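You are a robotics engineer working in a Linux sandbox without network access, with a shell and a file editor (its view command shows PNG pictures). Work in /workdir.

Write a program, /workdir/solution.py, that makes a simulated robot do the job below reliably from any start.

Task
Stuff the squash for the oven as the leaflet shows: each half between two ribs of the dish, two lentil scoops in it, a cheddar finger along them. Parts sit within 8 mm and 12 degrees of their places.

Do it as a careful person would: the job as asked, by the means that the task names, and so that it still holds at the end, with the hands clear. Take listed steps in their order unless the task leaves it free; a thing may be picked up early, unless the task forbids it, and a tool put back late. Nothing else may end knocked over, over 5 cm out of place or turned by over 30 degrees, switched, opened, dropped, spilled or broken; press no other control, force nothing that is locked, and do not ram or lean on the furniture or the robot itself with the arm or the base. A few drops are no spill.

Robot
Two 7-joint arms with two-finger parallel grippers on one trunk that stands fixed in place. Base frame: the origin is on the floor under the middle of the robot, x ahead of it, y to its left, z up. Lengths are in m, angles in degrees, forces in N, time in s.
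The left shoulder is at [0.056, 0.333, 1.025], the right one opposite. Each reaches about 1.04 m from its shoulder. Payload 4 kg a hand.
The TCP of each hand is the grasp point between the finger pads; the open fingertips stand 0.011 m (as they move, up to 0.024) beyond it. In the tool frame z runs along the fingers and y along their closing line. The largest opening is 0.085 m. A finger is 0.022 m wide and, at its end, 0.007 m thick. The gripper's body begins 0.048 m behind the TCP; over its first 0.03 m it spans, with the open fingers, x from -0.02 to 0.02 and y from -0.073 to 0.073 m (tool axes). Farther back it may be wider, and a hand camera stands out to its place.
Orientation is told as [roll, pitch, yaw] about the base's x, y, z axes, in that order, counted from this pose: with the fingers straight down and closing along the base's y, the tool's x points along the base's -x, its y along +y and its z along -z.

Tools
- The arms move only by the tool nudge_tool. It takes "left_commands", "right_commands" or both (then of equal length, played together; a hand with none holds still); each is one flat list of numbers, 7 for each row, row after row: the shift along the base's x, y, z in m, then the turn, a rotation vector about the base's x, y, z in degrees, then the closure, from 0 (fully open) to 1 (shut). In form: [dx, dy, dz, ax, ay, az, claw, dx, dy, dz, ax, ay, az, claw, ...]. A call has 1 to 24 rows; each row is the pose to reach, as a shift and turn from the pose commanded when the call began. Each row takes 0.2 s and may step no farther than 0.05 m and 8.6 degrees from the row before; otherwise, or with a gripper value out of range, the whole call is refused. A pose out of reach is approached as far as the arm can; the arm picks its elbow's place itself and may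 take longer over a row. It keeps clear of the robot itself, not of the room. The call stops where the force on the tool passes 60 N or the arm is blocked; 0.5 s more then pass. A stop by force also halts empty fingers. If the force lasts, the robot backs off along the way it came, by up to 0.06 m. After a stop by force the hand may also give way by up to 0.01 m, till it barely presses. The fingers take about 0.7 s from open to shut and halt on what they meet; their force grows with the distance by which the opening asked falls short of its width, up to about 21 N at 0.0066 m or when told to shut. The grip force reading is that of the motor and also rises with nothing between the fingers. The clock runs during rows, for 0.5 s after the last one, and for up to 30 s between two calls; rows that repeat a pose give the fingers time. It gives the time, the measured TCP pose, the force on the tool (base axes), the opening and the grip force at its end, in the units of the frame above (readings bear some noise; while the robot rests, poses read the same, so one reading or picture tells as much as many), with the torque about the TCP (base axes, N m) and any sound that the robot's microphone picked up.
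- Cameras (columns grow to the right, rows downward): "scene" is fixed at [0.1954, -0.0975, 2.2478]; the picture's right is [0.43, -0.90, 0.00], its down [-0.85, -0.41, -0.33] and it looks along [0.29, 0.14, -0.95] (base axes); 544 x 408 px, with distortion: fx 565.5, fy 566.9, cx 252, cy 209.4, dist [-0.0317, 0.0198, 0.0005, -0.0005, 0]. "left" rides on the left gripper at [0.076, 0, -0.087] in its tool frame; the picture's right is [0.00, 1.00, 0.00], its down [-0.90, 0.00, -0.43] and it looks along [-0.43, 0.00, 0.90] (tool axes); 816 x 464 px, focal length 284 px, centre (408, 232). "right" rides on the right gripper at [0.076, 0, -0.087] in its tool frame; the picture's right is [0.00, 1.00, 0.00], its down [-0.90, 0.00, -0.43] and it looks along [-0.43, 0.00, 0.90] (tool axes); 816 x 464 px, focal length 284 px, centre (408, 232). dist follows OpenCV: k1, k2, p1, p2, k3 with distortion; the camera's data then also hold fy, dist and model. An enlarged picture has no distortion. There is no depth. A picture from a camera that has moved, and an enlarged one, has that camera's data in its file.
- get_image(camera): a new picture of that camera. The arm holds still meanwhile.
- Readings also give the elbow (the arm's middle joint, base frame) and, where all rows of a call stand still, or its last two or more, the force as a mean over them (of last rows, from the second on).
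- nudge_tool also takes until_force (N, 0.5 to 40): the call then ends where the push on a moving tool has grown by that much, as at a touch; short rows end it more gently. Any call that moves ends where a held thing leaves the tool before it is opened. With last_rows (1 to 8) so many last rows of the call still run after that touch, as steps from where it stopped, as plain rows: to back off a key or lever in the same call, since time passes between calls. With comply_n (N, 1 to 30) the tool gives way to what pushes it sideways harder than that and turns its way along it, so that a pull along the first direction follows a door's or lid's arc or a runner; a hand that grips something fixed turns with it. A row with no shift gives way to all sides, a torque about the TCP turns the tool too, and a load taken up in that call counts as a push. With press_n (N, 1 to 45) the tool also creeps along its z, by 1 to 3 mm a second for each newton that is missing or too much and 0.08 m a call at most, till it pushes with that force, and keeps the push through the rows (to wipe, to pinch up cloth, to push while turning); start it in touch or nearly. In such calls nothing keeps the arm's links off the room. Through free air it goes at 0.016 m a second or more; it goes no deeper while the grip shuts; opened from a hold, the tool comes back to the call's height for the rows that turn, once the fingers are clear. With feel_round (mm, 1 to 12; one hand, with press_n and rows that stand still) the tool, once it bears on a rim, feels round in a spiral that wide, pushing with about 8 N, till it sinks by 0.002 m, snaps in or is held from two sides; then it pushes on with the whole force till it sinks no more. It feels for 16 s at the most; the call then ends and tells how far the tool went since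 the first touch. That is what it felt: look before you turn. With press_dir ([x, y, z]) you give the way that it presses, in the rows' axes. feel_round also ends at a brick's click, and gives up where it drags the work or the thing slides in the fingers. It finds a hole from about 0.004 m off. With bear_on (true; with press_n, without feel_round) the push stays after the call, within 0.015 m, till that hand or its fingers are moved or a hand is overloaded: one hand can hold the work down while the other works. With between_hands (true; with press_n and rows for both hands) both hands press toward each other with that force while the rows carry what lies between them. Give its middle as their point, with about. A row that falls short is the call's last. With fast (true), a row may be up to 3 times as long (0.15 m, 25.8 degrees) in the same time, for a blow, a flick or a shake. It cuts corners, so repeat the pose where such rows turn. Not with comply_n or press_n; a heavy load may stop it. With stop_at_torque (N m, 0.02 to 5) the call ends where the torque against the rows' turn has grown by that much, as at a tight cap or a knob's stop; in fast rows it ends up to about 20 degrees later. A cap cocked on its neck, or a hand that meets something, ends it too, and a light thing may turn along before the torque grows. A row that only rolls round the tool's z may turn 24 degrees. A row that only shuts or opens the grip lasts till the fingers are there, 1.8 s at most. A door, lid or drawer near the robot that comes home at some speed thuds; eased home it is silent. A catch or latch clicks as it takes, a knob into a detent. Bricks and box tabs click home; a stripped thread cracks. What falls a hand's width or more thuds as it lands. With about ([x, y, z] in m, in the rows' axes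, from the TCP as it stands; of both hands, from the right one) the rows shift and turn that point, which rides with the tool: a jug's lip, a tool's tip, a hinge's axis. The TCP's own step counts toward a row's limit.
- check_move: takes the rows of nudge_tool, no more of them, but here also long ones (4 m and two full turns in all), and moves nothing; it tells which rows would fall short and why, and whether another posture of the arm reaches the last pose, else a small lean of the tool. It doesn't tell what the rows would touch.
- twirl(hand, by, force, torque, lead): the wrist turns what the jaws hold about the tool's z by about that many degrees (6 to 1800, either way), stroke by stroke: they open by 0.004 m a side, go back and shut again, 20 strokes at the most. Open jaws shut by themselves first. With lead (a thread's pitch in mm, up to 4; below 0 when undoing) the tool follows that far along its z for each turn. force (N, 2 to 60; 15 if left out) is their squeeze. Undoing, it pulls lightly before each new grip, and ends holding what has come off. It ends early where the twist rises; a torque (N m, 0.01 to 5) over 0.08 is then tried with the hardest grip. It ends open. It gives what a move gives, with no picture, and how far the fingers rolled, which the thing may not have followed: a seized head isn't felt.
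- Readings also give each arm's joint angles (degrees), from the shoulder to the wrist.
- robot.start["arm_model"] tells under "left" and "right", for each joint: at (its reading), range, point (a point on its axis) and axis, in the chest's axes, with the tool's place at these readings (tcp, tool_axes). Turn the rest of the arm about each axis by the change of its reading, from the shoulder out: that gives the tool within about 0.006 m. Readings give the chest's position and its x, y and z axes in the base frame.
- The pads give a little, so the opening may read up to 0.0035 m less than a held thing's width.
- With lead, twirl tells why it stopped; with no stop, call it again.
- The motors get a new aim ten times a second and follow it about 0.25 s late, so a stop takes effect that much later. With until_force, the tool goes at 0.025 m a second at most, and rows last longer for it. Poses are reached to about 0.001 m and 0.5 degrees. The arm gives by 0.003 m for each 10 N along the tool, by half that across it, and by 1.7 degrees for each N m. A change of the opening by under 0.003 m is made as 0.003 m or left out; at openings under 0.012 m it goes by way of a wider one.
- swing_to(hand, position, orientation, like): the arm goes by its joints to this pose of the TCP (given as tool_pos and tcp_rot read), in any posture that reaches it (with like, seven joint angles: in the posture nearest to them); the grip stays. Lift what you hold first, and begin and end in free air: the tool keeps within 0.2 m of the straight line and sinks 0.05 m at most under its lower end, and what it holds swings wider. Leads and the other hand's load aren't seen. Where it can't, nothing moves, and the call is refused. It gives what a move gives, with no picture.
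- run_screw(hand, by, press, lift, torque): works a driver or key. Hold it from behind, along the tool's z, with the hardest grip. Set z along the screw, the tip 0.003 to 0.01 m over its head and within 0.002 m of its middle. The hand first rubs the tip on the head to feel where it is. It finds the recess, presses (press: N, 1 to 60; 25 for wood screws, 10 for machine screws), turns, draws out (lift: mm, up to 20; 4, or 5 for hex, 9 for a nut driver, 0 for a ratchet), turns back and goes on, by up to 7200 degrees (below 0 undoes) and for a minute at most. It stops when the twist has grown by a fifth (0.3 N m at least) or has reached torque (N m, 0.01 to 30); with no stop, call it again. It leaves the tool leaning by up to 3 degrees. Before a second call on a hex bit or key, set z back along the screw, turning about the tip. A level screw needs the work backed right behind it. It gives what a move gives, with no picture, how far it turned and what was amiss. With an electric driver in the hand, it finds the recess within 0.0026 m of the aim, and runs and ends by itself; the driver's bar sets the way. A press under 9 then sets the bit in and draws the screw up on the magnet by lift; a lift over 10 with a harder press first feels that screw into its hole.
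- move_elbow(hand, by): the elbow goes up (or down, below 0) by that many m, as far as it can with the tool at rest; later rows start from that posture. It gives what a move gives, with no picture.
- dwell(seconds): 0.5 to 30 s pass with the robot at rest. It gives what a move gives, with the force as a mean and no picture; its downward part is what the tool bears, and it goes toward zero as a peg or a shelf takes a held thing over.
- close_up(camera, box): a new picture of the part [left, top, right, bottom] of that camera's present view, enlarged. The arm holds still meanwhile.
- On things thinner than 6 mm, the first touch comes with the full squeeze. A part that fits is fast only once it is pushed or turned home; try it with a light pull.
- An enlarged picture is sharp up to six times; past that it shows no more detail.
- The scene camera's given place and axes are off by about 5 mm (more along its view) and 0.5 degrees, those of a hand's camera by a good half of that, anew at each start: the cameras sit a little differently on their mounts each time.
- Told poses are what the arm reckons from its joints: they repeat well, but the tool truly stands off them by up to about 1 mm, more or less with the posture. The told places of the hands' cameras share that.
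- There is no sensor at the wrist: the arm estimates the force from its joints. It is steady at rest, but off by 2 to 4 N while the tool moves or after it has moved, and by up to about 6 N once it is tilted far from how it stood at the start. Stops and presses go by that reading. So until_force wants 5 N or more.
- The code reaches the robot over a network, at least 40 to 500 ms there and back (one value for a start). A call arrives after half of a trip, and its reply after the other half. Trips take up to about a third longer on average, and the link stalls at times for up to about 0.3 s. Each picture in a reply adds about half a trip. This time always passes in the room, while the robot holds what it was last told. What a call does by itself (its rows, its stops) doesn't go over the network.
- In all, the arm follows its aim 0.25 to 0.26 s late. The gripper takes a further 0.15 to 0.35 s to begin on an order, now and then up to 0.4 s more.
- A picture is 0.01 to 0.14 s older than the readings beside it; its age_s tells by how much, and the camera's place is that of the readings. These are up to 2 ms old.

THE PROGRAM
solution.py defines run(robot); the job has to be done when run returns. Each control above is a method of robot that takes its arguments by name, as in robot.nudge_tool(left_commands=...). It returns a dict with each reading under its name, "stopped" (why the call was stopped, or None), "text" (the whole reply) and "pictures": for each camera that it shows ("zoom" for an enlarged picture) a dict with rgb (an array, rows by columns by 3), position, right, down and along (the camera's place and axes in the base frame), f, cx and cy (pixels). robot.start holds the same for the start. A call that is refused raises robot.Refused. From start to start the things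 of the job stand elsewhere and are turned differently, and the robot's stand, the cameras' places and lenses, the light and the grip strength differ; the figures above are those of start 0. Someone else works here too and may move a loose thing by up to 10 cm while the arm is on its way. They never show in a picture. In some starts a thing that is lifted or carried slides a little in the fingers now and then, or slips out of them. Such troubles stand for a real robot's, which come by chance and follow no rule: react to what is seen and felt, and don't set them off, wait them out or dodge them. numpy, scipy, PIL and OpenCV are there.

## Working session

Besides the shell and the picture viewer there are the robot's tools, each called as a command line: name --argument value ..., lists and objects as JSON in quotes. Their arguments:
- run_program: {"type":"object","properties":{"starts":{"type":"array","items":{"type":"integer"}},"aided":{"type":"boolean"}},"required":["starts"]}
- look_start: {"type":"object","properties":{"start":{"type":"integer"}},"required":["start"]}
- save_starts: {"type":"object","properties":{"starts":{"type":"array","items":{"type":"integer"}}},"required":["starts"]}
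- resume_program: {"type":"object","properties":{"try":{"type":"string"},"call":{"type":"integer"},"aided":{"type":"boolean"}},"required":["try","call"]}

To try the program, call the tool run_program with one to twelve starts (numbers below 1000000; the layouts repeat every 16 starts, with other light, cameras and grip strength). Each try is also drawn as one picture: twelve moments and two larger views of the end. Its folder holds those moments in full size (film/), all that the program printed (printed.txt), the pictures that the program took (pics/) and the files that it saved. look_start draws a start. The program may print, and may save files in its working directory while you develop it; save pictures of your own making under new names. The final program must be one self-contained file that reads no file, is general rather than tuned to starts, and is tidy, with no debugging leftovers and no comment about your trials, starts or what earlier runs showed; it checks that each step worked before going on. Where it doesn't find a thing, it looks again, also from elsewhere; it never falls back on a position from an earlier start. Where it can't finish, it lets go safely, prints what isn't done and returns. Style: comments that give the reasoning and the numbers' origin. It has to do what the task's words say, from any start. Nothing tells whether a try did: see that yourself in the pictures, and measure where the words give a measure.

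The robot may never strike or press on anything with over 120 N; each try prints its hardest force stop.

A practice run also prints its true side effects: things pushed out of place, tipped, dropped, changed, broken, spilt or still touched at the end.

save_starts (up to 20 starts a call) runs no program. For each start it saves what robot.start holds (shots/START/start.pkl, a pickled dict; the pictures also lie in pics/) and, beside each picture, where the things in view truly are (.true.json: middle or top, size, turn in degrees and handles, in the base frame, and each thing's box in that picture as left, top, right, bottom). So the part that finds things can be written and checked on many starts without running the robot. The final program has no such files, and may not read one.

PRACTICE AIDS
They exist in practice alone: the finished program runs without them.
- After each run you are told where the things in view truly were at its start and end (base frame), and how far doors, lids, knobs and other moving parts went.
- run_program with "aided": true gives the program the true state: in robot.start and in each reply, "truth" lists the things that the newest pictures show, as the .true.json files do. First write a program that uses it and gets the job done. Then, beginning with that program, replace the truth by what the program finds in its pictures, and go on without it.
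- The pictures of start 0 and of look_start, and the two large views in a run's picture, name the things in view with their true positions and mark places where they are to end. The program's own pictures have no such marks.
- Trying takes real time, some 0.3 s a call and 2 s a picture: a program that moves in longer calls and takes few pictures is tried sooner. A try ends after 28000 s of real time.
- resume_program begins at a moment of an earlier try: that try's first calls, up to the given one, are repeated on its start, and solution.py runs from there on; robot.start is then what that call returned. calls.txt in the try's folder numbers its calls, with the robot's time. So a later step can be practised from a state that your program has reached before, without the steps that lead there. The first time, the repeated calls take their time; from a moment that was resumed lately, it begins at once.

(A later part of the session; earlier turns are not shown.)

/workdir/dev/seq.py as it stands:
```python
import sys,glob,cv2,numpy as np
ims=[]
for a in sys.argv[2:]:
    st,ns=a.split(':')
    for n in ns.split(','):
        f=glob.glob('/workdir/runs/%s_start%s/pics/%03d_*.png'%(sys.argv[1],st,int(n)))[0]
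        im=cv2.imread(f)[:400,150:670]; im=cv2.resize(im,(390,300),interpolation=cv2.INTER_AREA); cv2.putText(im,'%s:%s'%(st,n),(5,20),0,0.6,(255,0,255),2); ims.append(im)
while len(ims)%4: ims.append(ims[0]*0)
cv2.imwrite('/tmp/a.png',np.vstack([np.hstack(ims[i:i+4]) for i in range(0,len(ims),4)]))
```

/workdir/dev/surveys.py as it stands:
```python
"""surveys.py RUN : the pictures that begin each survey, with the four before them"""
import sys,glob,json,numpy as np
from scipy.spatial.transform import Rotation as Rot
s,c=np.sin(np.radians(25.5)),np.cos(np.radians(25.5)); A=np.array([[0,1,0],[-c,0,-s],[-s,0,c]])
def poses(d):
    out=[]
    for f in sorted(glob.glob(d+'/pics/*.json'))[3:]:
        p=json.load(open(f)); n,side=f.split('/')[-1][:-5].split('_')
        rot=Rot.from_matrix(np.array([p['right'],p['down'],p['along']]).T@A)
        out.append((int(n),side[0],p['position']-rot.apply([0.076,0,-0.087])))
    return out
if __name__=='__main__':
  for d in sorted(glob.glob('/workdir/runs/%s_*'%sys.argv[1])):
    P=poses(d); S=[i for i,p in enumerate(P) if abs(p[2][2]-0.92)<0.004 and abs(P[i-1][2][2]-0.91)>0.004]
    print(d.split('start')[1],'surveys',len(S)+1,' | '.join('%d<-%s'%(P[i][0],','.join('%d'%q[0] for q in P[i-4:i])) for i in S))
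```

run_program --starts '[14000,14101,14202,14303,14404,14505,14606,14707,14808,14909,15010,15111]'

```text
start 14000: the program ran to its end; ended at 459 s after 247 calls; force stops 0; side effects: none; picture: runs/059_start14000/film.png
truly, at the start (base frame, m): hollow squash half middle [0.712, 0.455, 0.775], turned -90.0 degrees; lentil stuffing scoop middle [0.747, -0.095, 0.773], turned -90.0 degrees; lentil stuffing scoop middle [0.68, -0.077, 0.773], turned -76.0 degrees; cheddar finger middle [0.602, 0.425, 0.765], turned 0.0 degrees; hollow squash half middle [0.712, 0.372, 0.775], turned -90.0 degrees; lentil stuffing scoop middle [0.756, -0.155, 0.773], turned -68.0 degrees; lentil stuffing scoop middle [0.672, -0.165, 0.773], turned -90.0 degrees; cheddar finger middle [0.602, 0.31, 0.765], turned 0.0 degrees; hollow squash half middle [0.712, 0.289, 0.775], turned -90.0 degrees; lentil stuffing scoop middle [0.747, -0.235, 0.773], turned -90.0 degrees; lentil stuffing scoop middle [0.672, -0.235, 0.773], turned -90.0 degrees; cheddar finger middle [0.602, -0.165, 0.765], turned 0.0 degrees; walnut carving board middle [0.672, 0.1, 0.755], turned -90.0 degrees; ribbed oven dish middle [0.694, 0.1, 0.773], turned -90.0 degrees
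truly, at the end (base frame, m): hollow squash half middle [0.693, 0.183, 0.78], turned -90.0 degrees; lentil stuffing scoop middle [0.675, 0.183, 0.79], turned -89.0 degrees; lentil stuffing scoop middle [0.713, 0.182, 0.79], turned -73.0 degrees; cheddar finger middle [0.694, 0.182, 0.809], turned 90.0 degrees; hollow squash half middle [0.692, 0.1, 0.78], turned -90.0 degrees; lentil stuffing scoop middle [0.712, 0.099, 0.79], turned -72.0 degrees; lentil stuffing scoop middle [0.674, 0.099, 0.79], turned -90.0 degrees; cheddar finger middle [0.693, 0.1, 0.809], turned 90.0 degrees; hollow squash half middle [0.693, 0.017, 0.78], turned -90.0 degrees; lentil stuffing scoop middle [0.713, 0.018, 0.79], turned -91.0 degrees; lentil stuffing scoop middle [0.675, 0.017, 0.79], turned -91.0 degrees; cheddar finger middle [0.695, 0.018, 0.809], turned -90.0 degrees; cream side plate middle [0.76, 0.658, 0.76], turned -8.0 degrees
All three halves are stuffed.

start 14101: the program ran to its end; ended at 703 s after 353 calls; force stops 0; side effects: none; picture: runs/059_start14101/film.png
truly, at the start (base frame, m): hollow squash half middle [0.712, 0.255, 0.775], turned -90.0 degrees; lentil stuffing scoop middle [0.747, -0.295, 0.773], turned -90.0 degrees; lentil stuffing scoop middle [0.666, -0.309, 0.773], turned -96.0 degrees; cheddar finger middle [0.583, 0.217, 0.765], turned 161.0 degrees; hollow squash half middle [0.712, 0.172, 0.775], turned -90.0 degrees; lentil stuffing scoop middle [0.747, -0.365, 0.773], turned -90.0 degrees; lentil stuffing scoop middle [0.672, -0.365, 0.773], turned -90.0 degrees; cheddar finger middle [0.588, 0.11, 0.765], turned -89.0 degrees; hollow squash half middle [0.712, 0.089, 0.775], turned -90.0 degrees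; lentil stuffing scoop middle [0.747, -0.435, 0.773], turned -90.0 degrees; lentil stuffing scoop middle [0.672, -0.435, 0.773], turned -90.0 degrees; cheddar finger middle [0.602, -0.365, 0.765], turned 0.0 degrees; walnut carving board middle [0.672, -0.1, 0.755], turned -90.0 degrees; ribbed oven dish middle [0.694, -0.1, 0.773], turned -90.0 degrees
truly, at the end (base frame, m): hollow squash half middle [0.693, -0.019, 0.78], turned -90.0 degrees; lentil stuffing scoop middle [0.712, -0.018, 0.79], turned -91.0 degrees; lentil stuffing scoop middle [0.672, -0.019, 0.79], turned -103.0 degrees; cheddar finger middle [0.694, -0.019, 0.809], turned 90.0 degrees; hollow squash half middle [0.693, -0.101, 0.78], turned -90.0 degrees; lentil stuffing scoop middle [0.674, -0.1, 0.79], turned -90.0 degrees; lentil stuffing scoop middle [0.712, -0.101, 0.79], turned -89.0 degrees; cheddar finger middle [0.694, -0.102, 0.809], turned 90.0 degrees; hollow squash half middle [0.693, -0.183, 0.78], turned -90.0 degrees; lentil stuffing scoop middle [0.712, -0.183, 0.79], turned -91.0 degrees; lentil stuffing scoop middle [0.675, -0.183, 0.79], turned -90.0 degrees; cheddar finger middle [0.694, -0.183, 0.809], turned -90.0 degrees; cream side plate middle [0.745, 0.448, 0.76], turned -10.0 degrees
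All three halves are stuffed.

start 14202: the program ran to its end; ended at 574 s after 268 calls; force stops 0; side effects: none; picture: runs/059_start14202/film.png
truly, at the start (base frame, m): hollow squash half middle [0.712, 0.405, 0.775], turned -90.0 degrees; lentil stuffing scoop middle [0.747, -0.145, 0.773], turned -90.0 degrees; lentil stuffing scoop middle [0.672, -0.145, 0.773], turned -90.0 degrees; cheddar finger middle [0.602, 0.375, 0.765], turned 0.0 degrees; hollow squash half middle [0.712, 0.322, 0.775], turned -90.0 degrees; lentil stuffing scoop middle [0.747, -0.215, 0.773], turned -90.0 degrees; lentil stuffing scoop middle [0.672, -0.215, 0.773], turned -90.0 degrees; cheddar finger middle [0.602, 0.26, 0.765], turned 0.0 degrees; hollow squash half middle [0.712, 0.239, 0.775], turned -90.0 degrees; lentil stuffing scoop middle [0.734, -0.269, 0.773], turned -128.0 degrees; lentil stuffing scoop middle [0.672, -0.285, 0.773], turned -90.0 degrees; cheddar finger middle [0.593, -0.217, 0.765], turned -161.0 degrees
truly, at the end (base frame, m): hollow squash half middle [0.693, 0.132, 0.78], turned -90.0 degrees; lentil stuffing scoop middle [0.674, 0.133, 0.79], turned -90.0 degrees; lentil stuffing scoop middle [0.71, 0.132, 0.79], turned -86.0 degrees; cheddar finger middle [0.693, 0.132, 0.809], turned 90.0 degrees; hollow squash half middle [0.693, 0.05, 0.78], turned -90.0 degrees; lentil stuffing scoop middle [0.71, 0.051, 0.79], turned -119.0 degrees; lentil stuffing scoop middle [0.673, 0.05, 0.79], turned -90.0 degrees; cheddar finger middle [0.694, 0.05, 0.809], turned 90.0 degrees; hollow squash half middle [0.693, -0.033, 0.78], turned -90.0 degrees; lentil stuffing scoop middle [0.675, -0.034, 0.79], turned -133.0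 degrees; lentil stuffing scoop middle [0.71, -0.032, 0.79], turned -92.0 degrees; cheddar finger middle [0.694, -0.034, 0.809], turned -90.0 degrees; cream side plate middle [0.754, 0.612, 0.76], turned -7.0 degrees
All three halves are stuffed.

start 14303: the program ran to its end; ended at 425 s after 248 calls; force stops 0; side effects: none; picture: runs/059_start14303/film.png
truly, at the start (base frame, m): hollow squash half middle [0.712, 0.305, 0.775], turned -90.0 degrees; lentil stuffing scoop middle [0.747, -0.245, 0.773], turned -90.0 degrees; lentil stuffing scoop middle [0.672, -0.245, 0.773], turned -90.0 degrees; cheddar finger middle [0.602, 0.275, 0.765], turned 0.0 degrees; hollow squash half middle [0.712, 0.222, 0.775], turned -90.0 degrees; lentil stuffing scoop middle [0.747, -0.315, 0.773], turned -90.0 degrees; lentil stuffing scoop middle [0.672, -0.315, 0.773], turned -90.0 degrees; cheddar finger middle [0.602, 0.16, 0.765], turned 0.0 degrees; hollow squash half middle [0.712, 0.139, 0.775], turned -90.0 degrees; lentil stuffing scoop middle [0.766, -0.366, 0.773], turned -53.0 degrees; lentil stuffing scoop middle [0.672, -0.385, 0.773], turned -90.0 degrees; cheddar finger middle [0.602, -0.315, 0.765], turned 0.0 degrees; walnut carving board middle [0.672, -0.05, 0.755], turned -90.0 degrees; ribbed oven dish middle [0.694, -0.05, 0.773], turned -90.0 degrees
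truly, at the end (base frame, m): hollow squash half middle [0.692, 0.03, 0.78], turned -90.0 degrees; lentil stuffing scoop middle [0.712, 0.032, 0.79], turned -90.0 degrees; lentil stuffing scoop middle [0.675, 0.03, 0.79], turned -90.0 degrees; cheddar finger middle [0.694, 0.03, 0.809], turned 90.0 degrees; hollow squash half middle [0.693, -0.05, 0.78], turned -90.0 degrees; lentil stuffing scoop middle [0.712, -0.049, 0.79], turned -88.0 degrees; lentil stuffing scoop middle [0.676, -0.05, 0.79], turned -90.0 degrees; cheddar finger middle [0.694, -0.05, 0.809], turned 90.0 degrees; hollow squash half middle [0.693, -0.133, 0.78], turned -90.0 degrees; lentil stuffing scoop middle [0.713, -0.134, 0.79], turned -50.0 degrees; lentil stuffing scoop middle [0.675, -0.132, 0.79], turned -90.0 degrees; cheddar finger middle [0.695, -0.133, 0.809], turned -91.0 degrees; cream side plate middle [0.703, 0.53, 0.76], turned 32.0 degrees
All three halves are stuffed.

start 14404: the program ran to its end; ended at 428 s after 246 calls; force stops 0; side effects: none; picture: runs/059_start14404/film.png
truly, at the start (base frame, m): hollow squash half middle [0.662, 0.405, 0.775], turned -90.0 degrees; lentil stuffing scoop middle [0.697, -0.145, 0.773], turned -90.0 degrees; lentil stuffing scoop middle [0.622, -0.145, 0.773], turned -90.0 degrees; cheddar finger middle [0.552, 0.375, 0.765], turned 0.0 degrees; hollow squash half middle [0.662, 0.322, 0.775], turned -90.0 degrees; lentil stuffing scoop middle [0.697, -0.215, 0.773], turned -90.0 degrees; lentil stuffing scoop middle [0.622, -0.215, 0.773], turned -90.0 degrees; cheddar finger middle [0.552, 0.26, 0.765], turned 0.0 degrees; hollow squash half middle [0.662, 0.239, 0.775], turned -90.0 degrees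; lentil stuffing scoop middle [0.697, -0.285, 0.773], turned -90.0 degrees; lentil stuffing scoop middle [0.622, -0.285, 0.773], turned -90.0 degrees; cheddar finger middle [0.532, -0.224, 0.765], turned -67.0 degrees; walnut carving board middle [0.622, 0.05, 0.755], turned -90.0 degrees; ribbed oven dish middle [0.644, 0.05, 0.773], turned -90.0 degrees
truly, at the end (base frame, m): hollow squash half middle [0.642, 0.13, 0.78], turned -90.0 degrees; lentil stuffing scoop middle [0.624, 0.13, 0.79], turned -90.0 degrees; lentil stuffing scoop middle [0.661, 0.129, 0.79], turned -87.0 degrees; cheddar finger middle [0.644, 0.131, 0.809], turned 90.0 degrees; hollow squash half middle [0.643, 0.05, 0.78], turned -90.0 degrees; lentil stuffing scoop middle [0.662, 0.048, 0.79], turned -91.0 degrees; lentil stuffing scoop middle [0.624, 0.05, 0.79], turned -90.0 degrees; cheddar finger middle [0.644, 0.05, 0.809], turned 90.0 degrees; hollow squash half middle [0.643, -0.033, 0.78], turned -90.0 degrees; lentil stuffing scoop middle [0.625, -0.033, 0.79], turned -90.0 degrees; lentil stuffing scoop middle [0.662, -0.033, 0.79], turned -89.0 degrees; cheddar finger middle [0.644, -0.033, 0.809], turned -90.0 degrees; cream side plate middle [0.698, 0.611, 0.76], turned 8.0 degrees
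All three halves are stuffed.

start 14505: the program ran to its end; ended at 444 s after 244 calls; force stops 0; side effects: none; picture: runs/059_start14505/film.png
truly, at the start (base frame, m): hollow squash half middle [0.662, 0.405, 0.775], turned -90.0 degrees; lentil stuffing scoop middle [0.689, -0.152, 0.773], turned 116.0 degrees; lentil stuffing scoop middle [0.633, -0.157, 0.773], turned -67.0 degrees; cheddar finger middle [0.552, 0.375, 0.765], turned 0.0 degrees; hollow squash half middle [0.662, 0.322, 0.775], turned -90.0 degrees; lentil stuffing scoop middle [0.697, -0.215, 0.773], turned -90.0 degrees; lentil stuffing scoop middle [0.635, -0.21, 0.773], turned -7.0 degrees; cheddar finger middle [0.566, 0.244, 0.765], turned -10.0 degrees; hollow squash half middle [0.662, 0.239, 0.775], turned -90.0 degrees; lentil stuffing scoop middle [0.697, -0.285, 0.773], turned -90.0 degrees; lentil stuffing scoop middle [0.622, -0.285, 0.773], turned -90.0 degrees; cheddar finger middle [0.552, -0.215, 0.765], turned 0.0 degrees; walnut carving board middle [0.622, 0.05, 0.755], turned -90.0 degrees; ribbed oven dish middle [0.644, 0.05, 0.773], turned -90.0 degrees; dinner fork middle [0.855, 0.217, 0.772], turned 19.0 degrees
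truly, at the end (base frame, m): hollow squash half middle [0.643, 0.133, 0.78], turned -90.0 degrees; lentil stuffing scoop middle [0.663, 0.134, 0.79], turned 114.0 degrees; lentil stuffing scoop middle [0.624, 0.134, 0.79], turned -109.0 degrees; cheddar finger middle [0.644, 0.134, 0.809], turned 90.0 degrees; hollow squash half middle [0.643, 0.051, 0.78], turned -90.0 degrees; lentil stuffing scoop middle [0.625, 0.051, 0.79], turned -90.0 degrees; lentil stuffing scoop middle [0.664, 0.05, 0.79], turned -9.0 degrees; cheddar finger middle [0.645, 0.051, 0.809], turned 90.0 degrees; hollow squash half middle [0.643, -0.033, 0.78], turned -90.0 degrees; lentil stuffing scoop middle [0.661, -0.032, 0.79], turned -86.0 degrees; lentil stuffing scoop middle [0.624, -0.033, 0.79], turned -90.0 degrees; cheddar finger middle [0.643, -0.032, 0.809], turned -91.0 degrees; cream side plate middle [0.651, 0.631, 0.76], turned 16.0 degrees
All three halves are stuffed.

start 14606: the program ran to its end; ended at 498 s after 246 calls; force stops 0; side effects: none; picture: runs/059_start14606/film.png
truly, at the start (base frame, m): hollow squash half middle [0.612, 0.405, 0.775], turned -90.0 degrees; lentil stuffing scoop middle [0.647, -0.145, 0.773], turned -90.0 degrees; lentil stuffing scoop middle [0.572, -0.145, 0.773], turned -90.0 degrees; cheddar finger middle [0.502, 0.375, 0.765], turned 0.0 degrees; hollow squash half middle [0.612, 0.322, 0.775], turned -90.0 degrees; lentil stuffing scoop middle [0.643, -0.208, 0.773], turned 106.0 degrees; lentil stuffing scoop middle [0.572, -0.215, 0.773], turned -90.0 degrees; cheddar finger middle [0.502, 0.26, 0.765], turned 0.0 degrees; hollow squash half middle [0.612, 0.239, 0.775], turned -90.0 degrees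; lentil stuffing scoop middle [0.647, -0.285, 0.773], turned -90.0 degrees; lentil stuffing scoop middle [0.572, -0.285, 0.773], turned -90.0 degrees; cheddar finger middle [0.502, -0.215, 0.765], turned 0.0 degrees; cream side plate middle [0.615, 0.567, 0.76], turned 1.0 degrees; ribbed oven dish middle [0.594, 0.05, 0.773], turned -90.0 degrees; walnut carving board middle [0.572, 0.05, 0.755], turned -90.0 degrees; dinner fork middle [0.805, 0.217, 0.772], turned 19.0 degrees
truly, at the end (base frame, m): hollow squash half middle [0.592, 0.131, 0.78], turned -90.0 degrees; lentil stuffing scoop middle [0.612, 0.129, 0.79], turned -91.0 degrees; lentil stuffing scoop middle [0.575, 0.132, 0.79], turned -91.0 degrees; cheddar finger middle [0.594, 0.131, 0.809], turned 90.0 degrees; hollow squash half middle [0.593, 0.049, 0.78], turned -90.0 degrees; lentil stuffing scoop middle [0.613, 0.049, 0.79], turned 102.0 degrees; lentil stuffing scoop middle [0.575, 0.05, 0.79], turned -90.0 degrees; cheddar finger middle [0.594, 0.05, 0.809], turned 90.0 degrees; hollow squash half middle [0.593, -0.033, 0.78], turned -90.0 degrees; lentil stuffing scoop middle [0.613, -0.034, 0.79], turned -93.0 degrees; lentil stuffing scoop middle [0.575, -0.033, 0.79], turned -90.0 degrees; cheddar finger middle [0.594, -0.032, 0.809], turned -90.0 degrees; cream side plate middle [0.615, 0.567, 0.76], turned 1.0 degrees
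All three halves are stuffed.

start 14707: the program ran to its end; ended at 425 s after 259 calls; force stops 0; side effects: none; picture: runs/059_start14707/film.png
truly, at the start (base frame, m): hollow squash half middle [0.612, 0.355, 0.775], turned -90.0 degrees; lentil stuffing scoop middle [0.647, -0.195, 0.773], turned -90.0 degrees; lentil stuffing scoop middle [0.572, -0.195, 0.773], turned -90.0 degrees; cheddar finger middle [0.485, 0.319, 0.765], turned -4.0 degrees; hollow squash half middle [0.612, 0.272, 0.775], turned -90.0 degrees; lentil stuffing scoop middle [0.647, -0.265, 0.773], turned -90.0 degrees; lentil stuffing scoop middle [0.572, -0.265, 0.773], turned -90.0 degrees; cheddar finger middle [0.49, 0.22, 0.765], turned -38.0 degrees; hollow squash half middle [0.612, 0.189, 0.775], turned -90.0 degrees; lentil stuffing scoop middle [0.647, -0.335, 0.773], turned -90.0 degrees; lentil stuffing scoop middle [0.561, -0.326, 0.773], turned 115.0 degrees; cheddar finger middle [0.5, -0.278, 0.765], turned 167.0 degrees; ribbed oven dish middle [0.594, 0.0, 0.773], turned -90.0 degrees; walnut carving board middle [0.572, 0.0, 0.755], turned -90.0 degrees; cream side plate middle [0.598, 0.543, 0.76], turned 0.0 degrees; dinner fork middle [0.805, 0.167, 0.772], turned 19.0 degrees
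truly, at the end (base frame, m): hollow squash half middle [0.592, 0.081, 0.78], turned -89.0 degrees; lentil stuffing scoop middle [0.611, 0.081, 0.79], turned -90.0 degrees; lentil stuffing scoop middle [0.573, 0.08, 0.79], turned -84.0 degrees; cheddar finger middle [0.593, 0.079, 0.809], turned 91.0 degrees; hollow squash half middle [0.593, -0.001, 0.78], turned -90.0 degrees; lentil stuffing scoop middle [0.612, -0.001, 0.79], turned -91.0 degrees; lentil stuffing scoop middle [0.575, -0.001, 0.79], turned -90.0 degrees; cheddar finger middle [0.593, 0.0, 0.809], turned -90.0 degrees; hollow squash half middle [0.593, -0.083, 0.78], turned -90.0 degrees; lentil stuffing scoop middle [0.575, -0.083, 0.79], turned -90.0 degrees; lentil stuffing scoop middle [0.613, -0.083, 0.79], turned 113.0 degrees; cheddar finger middle [0.594, -0.082, 0.809], turned 90.0 degrees; cream side plate middle [0.598, 0.543, 0.76], turned 0.0 degrees
All three halves are stuffed.

start 14808: the program ran to its end; ended at 526 s after 265 calls; force stops 0; side effects: none; picture: runs/059_start14808/film.png
truly, at the start (base frame, m): hollow squash half middle [0.662, 0.405, 0.775], turned -90.0 degrees; lentil stuffing scoop middle [0.697, -0.145, 0.773], turned -90.0 degrees; lentil stuffing scoop middle [0.622, -0.145, 0.773], turned -90.0 degrees; cheddar finger middle [0.537, 0.359, 0.765], turned 56.0 degrees; hollow squash half middle [0.662, 0.322, 0.775], turned -90.0 degrees; lentil stuffing scoop middle [0.684, -0.215, 0.773], turned -159.0 degrees; lentil stuffing scoop middle [0.622, -0.215, 0.773], turned -90.0 degrees; cheddar finger middle [0.552, 0.26, 0.765], turned 0.0 degrees; hollow squash half middle [0.662, 0.239, 0.775], turned -90.0 degrees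; lentil stuffing scoop middle [0.697, -0.285, 0.773], turned -90.0 degrees; lentil stuffing scoop middle [0.622, -0.285, 0.773], turned -90.0 degrees; cheddar finger middle [0.552, -0.215, 0.765], turned 0.0 degrees; ribbed oven dish middle [0.644, 0.05, 0.773], turned -90.0 degrees; walnut carving board middle [0.622, 0.05, 0.755], turned -90.0 degrees; squash leaflet middle [0.867, -0.116, 0.883], turned -88.0 degrees
truly, at the end (base frame, m): hollow squash half middle [0.644, 0.133, 0.78], turned -90.0 degrees; lentil stuffing scoop middle [0.625, 0.133, 0.79], turned -90.0 degrees; lentil stuffing scoop middle [0.659, 0.132, 0.79], turned -91.0 degrees; cheddar finger middle [0.645, 0.133, 0.809], turned 90.0 degrees; hollow squash half middle [0.643, 0.05, 0.78], turned -90.0 degrees; lentil stuffing scoop middle [0.663, 0.049, 0.79], turned -166.0 degrees; lentil stuffing scoop middle [0.624, 0.05, 0.79], turned -90.0 degrees; cheddar finger middle [0.643, 0.051, 0.809], turned 90.0 degrees; hollow squash half middle [0.643, -0.033, 0.78], turned -90.0 degrees; lentil stuffing scoop middle [0.66, -0.032, 0.79], turned -83.0 degrees; lentil stuffing scoop middle [0.626, -0.034, 0.79], turned -90.0 degrees; cheddar finger middle [0.645, -0.033, 0.809], turned -90.0 degrees; cream side plate middle [0.649, 0.607, 0.76], turned -22.0 degrees
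All three halves are stuffed.

start 14909: the program ran to its end; ended at 488 s after 278 calls; force stops 0; side effects: none; picture: runs/059_start14909/film.png
truly, at the start (base frame, m): hollow squash half middle [0.662, 0.405, 0.775], turned -90.0 degrees; lentil stuffing scoop middle [0.697, -0.145, 0.773], turned -90.0 degrees; lentil stuffing scoop middle [0.622, -0.145, 0.773], turned -90.0 degrees; cheddar finger middle [0.552, 0.375, 0.765], turned 0.0 degrees; hollow squash half middle [0.662, 0.322, 0.775], turned -90.0 degrees; lentil stuffing scoop middle [0.694, -0.198, 0.773], turned -160.0 degrees; lentil stuffing scoop middle [0.622, -0.215, 0.773], turned -90.0 degrees; cheddar finger middle [0.542, 0.274, 0.765], turned 47.0 degrees; hollow squash half middle [0.662, 0.239, 0.775], turned -90.0 degrees; lentil stuffing scoop middle [0.697, -0.285, 0.773], turned -90.0 degrees; lentil stuffing scoop middle [0.62, -0.268, 0.773], turned -62.0 degrees; cheddar finger middle [0.552, -0.215, 0.765], turned 0.0 degrees; walnut carving board middle [0.622, 0.05, 0.755], turned -90.0 degrees; ribbed oven dish middle [0.644, 0.05, 0.773], turned -90.0 degrees
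truly, at the end (base frame, m): hollow squash half middle [0.643, 0.132, 0.78], turned -90.0 degrees; lentil stuffing scoop middle [0.664, 0.133, 0.79], turned -135.0 degrees; lentil stuffing scoop middle [0.625, 0.133, 0.79], turned -90.0 degrees; cheddar finger middle [0.645, 0.132, 0.809], turned 90.0 degrees; hollow squash half middle [0.644, 0.05, 0.78], turned -90.0 degrees; lentil stuffing scoop middle [0.668, 0.05, 0.79], turned 177.0 degrees; lentil stuffing scoop middle [0.626, 0.051, 0.79], turned -135.0 degrees; cheddar finger middle [0.644, 0.05, 0.809], turned 90.0 degrees; hollow squash half middle [0.644, -0.033, 0.78], turned -90.0 degrees; lentil stuffing scoop middle [0.626, -0.032, 0.79], turned -89.0 degrees; lentil stuffing scoop middle [0.663, -0.034, 0.79], turned -63.0 degrees; cheddar finger middle [0.645, -0.032, 0.809], turned -91.0 degrees; cream side plate middle [0.734, 0.615, 0.76], turned -15.0 degrees
All three halves are stuffed.

start 15010: the program ran to its end; ended at 638 s after 325 calls; force stops 0; side effects: none; picture: runs/059_start15010/film.png
truly, at the start (base frame, m): hollow squash half middle [0.662, 0.355, 0.775], turned -90.0 degrees; lentil stuffing scoop middle [0.703, -0.214, 0.773], turned 85.0 degrees; lentil stuffing scoop middle [0.622, -0.195, 0.773], turned -90.0 degrees; cheddar finger middle [0.552, 0.325, 0.765], turned 0.0 degrees; hollow squash half middle [0.662, 0.272, 0.775], turned -90.0 degrees; lentil stuffing scoop middle [0.697, -0.265, 0.773], turned -90.0 degrees; lentil stuffing scoop middle [0.622, -0.265, 0.773], turned -90.0 degrees; cheddar finger middle [0.552, 0.21, 0.765], turned 0.0 degrees; hollow squash half middle [0.662, 0.189, 0.775], turned -90.0 degrees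; lentil stuffing scoop middle [0.697, -0.335, 0.773], turned -90.0 degrees; lentil stuffing scoop middle [0.622, -0.335, 0.773], turned -90.0 degrees; cheddar finger middle [0.552, -0.265, 0.765], turned 0.0 degrees; walnut carving board middle [0.622, 0.0, 0.755], turned -90.0 degrees; ribbed oven dish middle [0.644, 0.0, 0.773], turned -90.0 degrees
truly, at the end (base frame, m): hollow squash half middle [0.643, 0.082, 0.78], turned -90.0 degrees; lentil stuffing scoop middle [0.627, 0.081, 0.79], turned 49.0 degrees; lentil stuffing scoop middle [0.662, 0.083, 0.79], turned -90.0 degrees; cheddar finger middle [0.644, 0.081, 0.809], turned 91.0 degrees; hollow squash half middle [0.643, -0.001, 0.78], turned -90.0 degrees; lentil stuffing scoop middle [0.662, -0.001, 0.79], turned -90.0 degrees; lentil stuffing scoop middle [0.625, -0.001, 0.79], turned -90.0 degrees; cheddar finger middle [0.644, -0.001, 0.809], turned 90.0 degrees; hollow squash half middle [0.643, -0.083, 0.78], turned -90.0 degrees; lentil stuffing scoop middle [0.664, -0.083, 0.79], turned -77.0 degrees; lentil stuffing scoop middle [0.625, -0.083, 0.79], turned -89.0 degrees; cheddar finger middle [0.644, -0.083, 0.809], turned -90.0 degrees; cream side plate middle [0.657, 0.55, 0.76], turned 4.0 degrees
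All three halves are stuffed.

start 15111: the program ran to its end; ended at 421 s after 247 calls; force stops 0; side effects: none; picture: runs/059_start15111/film.png
truly, at the start (base frame, m): hollow squash half middle [0.612, 0.355, 0.775], turned -90.0 degrees; lentil stuffing scoop middle [0.647, -0.195, 0.773], turned -90.0 degrees; lentil stuffing scoop middle [0.572, -0.195, 0.773], turned -90.0 degrees; cheddar finger middle [0.502, 0.325, 0.765], turned 0.0 degrees; hollow squash half middle [0.612, 0.272, 0.775], turned -90.0 degrees; lentil stuffing scoop middle [0.647, -0.265, 0.773], turned -90.0 degrees; lentil stuffing scoop middle [0.558, -0.277, 0.773], turned 60.0 degrees; cheddar finger middle [0.502, 0.21, 0.765], turned 0.0 degrees; hollow squash half middle [0.612, 0.189, 0.775], turned -90.0 degrees; lentil stuffing scoop middle [0.66, -0.32, 0.773], turned 106.0 degrees; lentil stuffing scoop middle [0.572, -0.335, 0.773], turned -90.0 degrees; cheddar finger middle [0.502, -0.265, 0.765], turned 0.0 degrees; ribbed oven dish middle [0.594, 0.0, 0.773], turned -90.0 degrees; walnut carving board middle [0.572, 0.0, 0.755], turned -90.0 degrees
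truly, at the end (base frame, m): hollow squash half middle [0.593, 0.081, 0.78], turned -90.0 degrees; lentil stuffing scoop middle [0.612, 0.081, 0.79], turned -91.0 degrees; lentil stuffing scoop middle [0.574, 0.081, 0.79], turned -90.0 degrees; cheddar finger middle [0.593, 0.081, 0.809], turned 90.0 degrees; hollow squash half middle [0.593, -0.001, 0.78], turned -90.0 degrees; lentil stuffing scoop middle [0.612, -0.001, 0.79], turned -90.0 degrees; lentil stuffing scoop middle [0.574, -0.001, 0.79], turned 59.0 degrees; cheddar finger middle [0.593, -0.001, 0.809], turned 90.0 degrees; hollow squash half middle [0.594, -0.083, 0.78], turned -90.0 degrees; lentil stuffing scoop middle [0.614, -0.083, 0.79], turned 104.0 degrees; lentil stuffing scoop middle [0.576, -0.083, 0.79], turned -91.0 degrees; cheddar finger middle [0.594, -0.083, 0.809], turned -90.0 degrees; cream side plate middle [0.708, 0.535, 0.76], turned -7.0 degrees
All three halves are stuffed.
```

```bash
cd /workdir && python3 dev/surveys.py 059
```

```text
14000 surveys 4 83<-67,73,76,80 | 205<-191,197,199,203 | 274<-260,266,268,272
14101 surveys 8 57<-38,43,45,48 | 96<-75,77,80,85 | 149<-135,141,143,147 | 263<-250,255,257,261 | 287<-273,275,278,280 | 316<-297,299,304,306 | 387<-372,377,380,385
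14202 surveys 5 86<-70,77,79,84 | 180<-166,171,173,175 | 231<-217,222,224,229 | 298<-285,290,292,296
14303 surveys 4 84<-67,73,76,81 | 204<-190,195,198,202 | 273<-258,264,266,271
14404 surveys 4 85<-67,74,77,83 | 204<-190,195,198,202 | 272<-258,263,266,270
14505 surveys 4 84<-68,74,77,81 | 202<-187,193,195,199 | 271<-257,263,265,269
14606 surveys 4 84<-67,74,76,82 | 207<-192,198,200,205 | 275<-261,266,268,273
14707 surveys 5 35<-18,22,26,28 | 100<-84,90,93,97 | 215<-201,207,209,213 | 284<-270,275,278,282
14808 surveys 5 84<-68,75,77,82 | 204<-189,195,197,202 | 224<-214,216,219,221 | 294<-280,286,288,292
14909 surveys 5 84<-66,73,76,82 | 213<-197,203,205,210 | 236<-222,225,227,229 | 307<-292,297,299,305
15010 surveys 7 83<-67,73,76,80 | 179<-162,167,169,171 | 217<-199,201,203,205 | 266<-252,257,259,263 | 288<-275,277,280,282 | 359<-344,349,353,357
15111 surveys 4 82<-65,71,74,79 | 203<-189,194,196,201 | 272<-258,264,266,270
```

```bash
cd /workdir && sed -i 's/(390,300)/(312,240)/; s/while len(ims)%4/while len(ims)%5/; s/ims\[i:i+4\]) for i in range(0,len(ims),4)/ims[i:i+5]) for i in range(0,len(ims),5)/' dev/seq.py && python3 dev/seq.py 059 14101:48,57,80,85,96 14101:280,287,304,306,316 14202:173,175,180 14707:28,35 14808:219,221,224 14909:227,229 14909:236 15010:171,179,205,217 15010:280,282,288
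```

```text
(no output)
```

View /tmp/a.png

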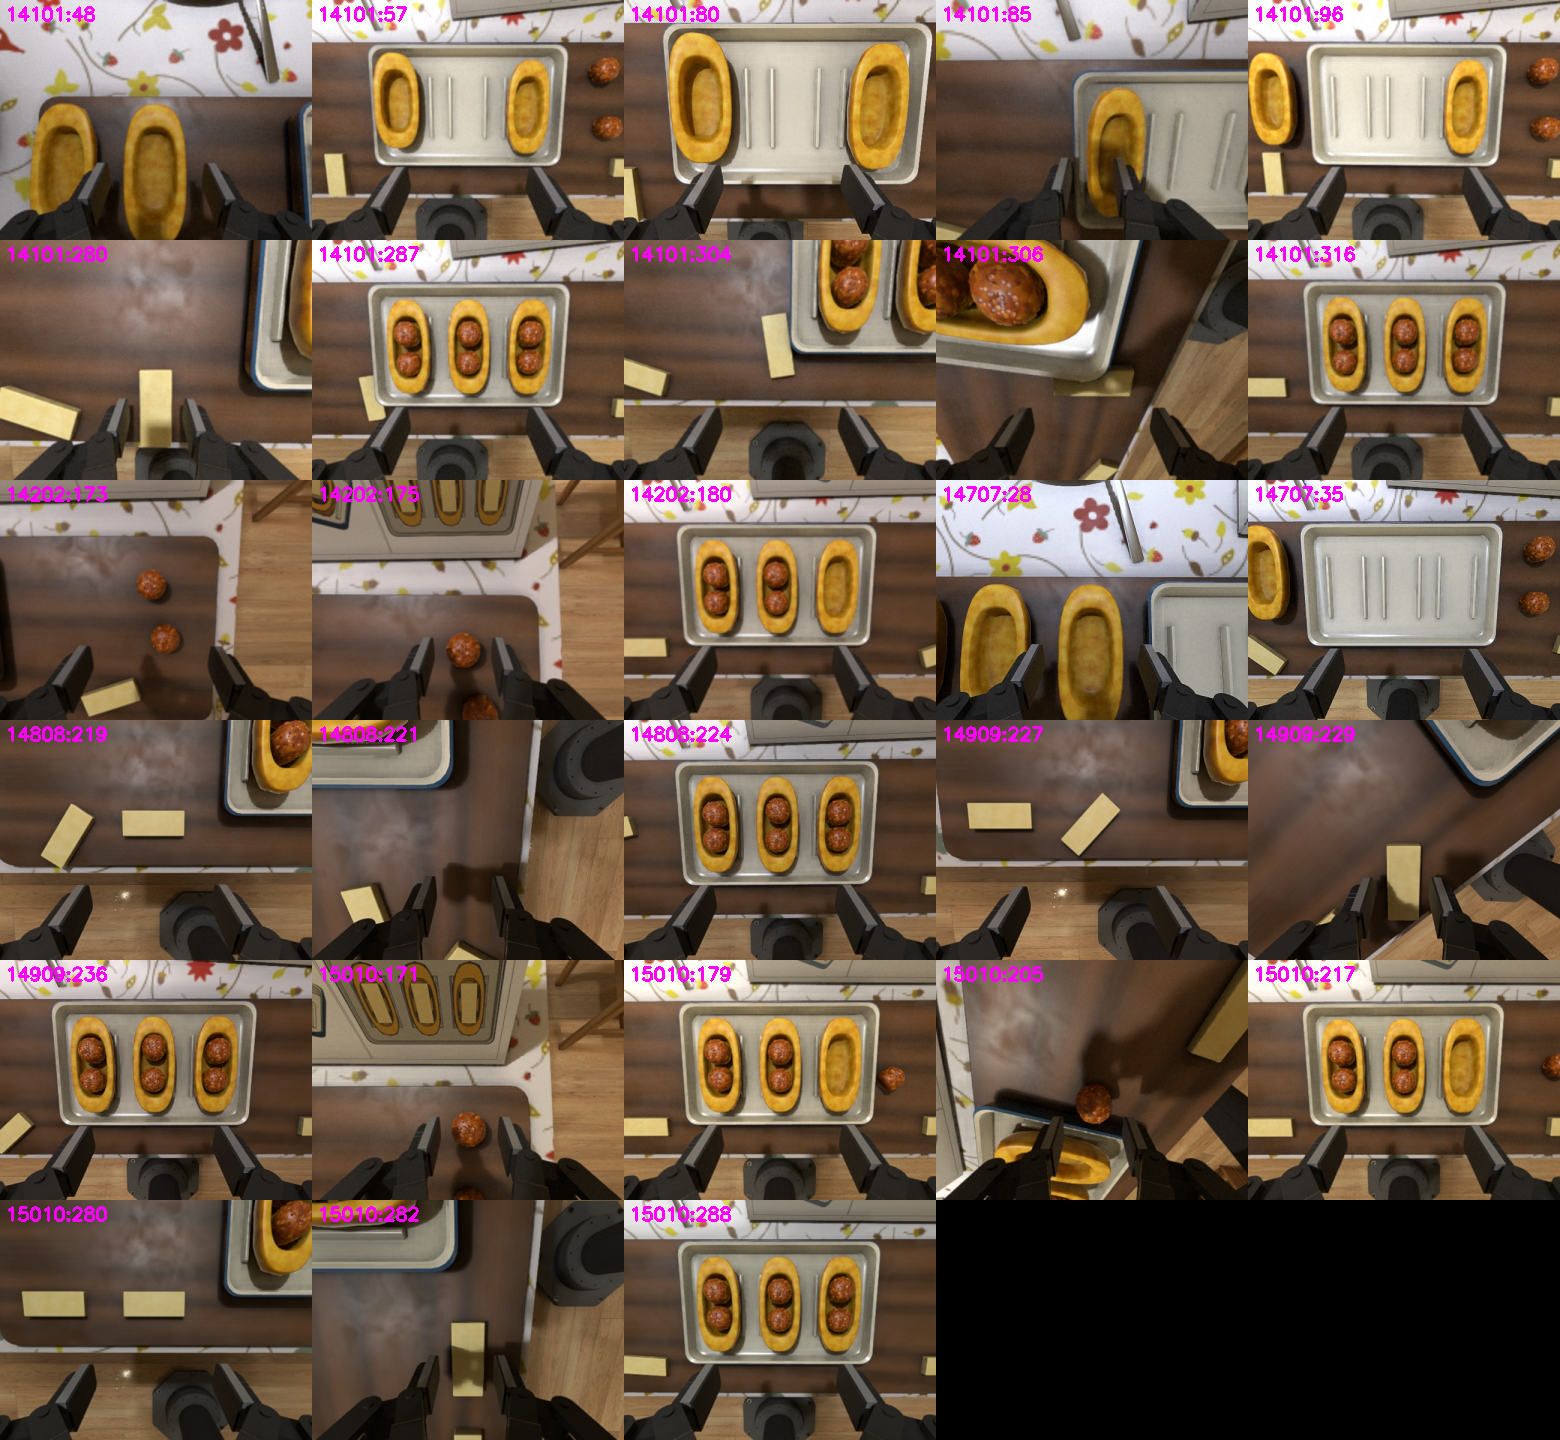

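```bash
cd /workdir && python3 - <<'EOF'
import glob
for st,a,b in ((14202,175,180),(14707,28,35),(14909,229,236),(15010,282,288)):
    d='runs/059_start%d'%st
    P=[int(f.split('/')[-1][:3]) for f in sorted(glob.glob(d+'/pics/*.png'))[3:]]
    L=[l.split() for l in open(d+'/calls.txt')]; G=[i for i,l in enumerate(L) if l[-1]=='get_image']
    i,j=G[P.index(a)],G[P.index(b)]
    print(st,[('%s %.1fs'%(L[k][-1][:5],float(L[k][1])-float(L[k-1][1]))) for k in range(i+1,j+1)])
d='runs/059_start14000'; L=[l.split() for l in open(d+'/calls.txt')]
print('plain',[('%s %.1fs'%(L[k][-1][:5],float(L[k][1])-float(L[k-1][1]))) for k in range(19,30)])
EOF
```

```text
14202 ['nudge 2.8s', 'nudge 2.0s', 'nudge 3.3s', 'get_i 0.5s']
14707 ['nudge 2.1s', 'nudge 1.7s', 'nudge 1.4s', 'nudge 1.2s', 'nudge 2.3s', 'get_i 0.1s']
14909 ['nudge 1.9s', 'nudge 1.6s', 'nudge 2.0s', 'nudge 1.0s', 'nudge 2.6s', 'get_i 0.1s']
15010 ['nudge 2.1s', 'nudge 1.8s', 'nudge 1.6s', 'nudge 1.1s', 'nudge 4.6s', 'get_i 0.2s']
plain ['nudge 2.8s', 'get_i 0.3s', 'nudge 2.3s', 'nudge 1.7s', 'nudge 1.7s', 'nudge 3.3s', 'get_i 0.2s', 'nudge 2.5s', 'get_i 0.4s', 'nudge 1.9s', 'nudge 1.6s']
```

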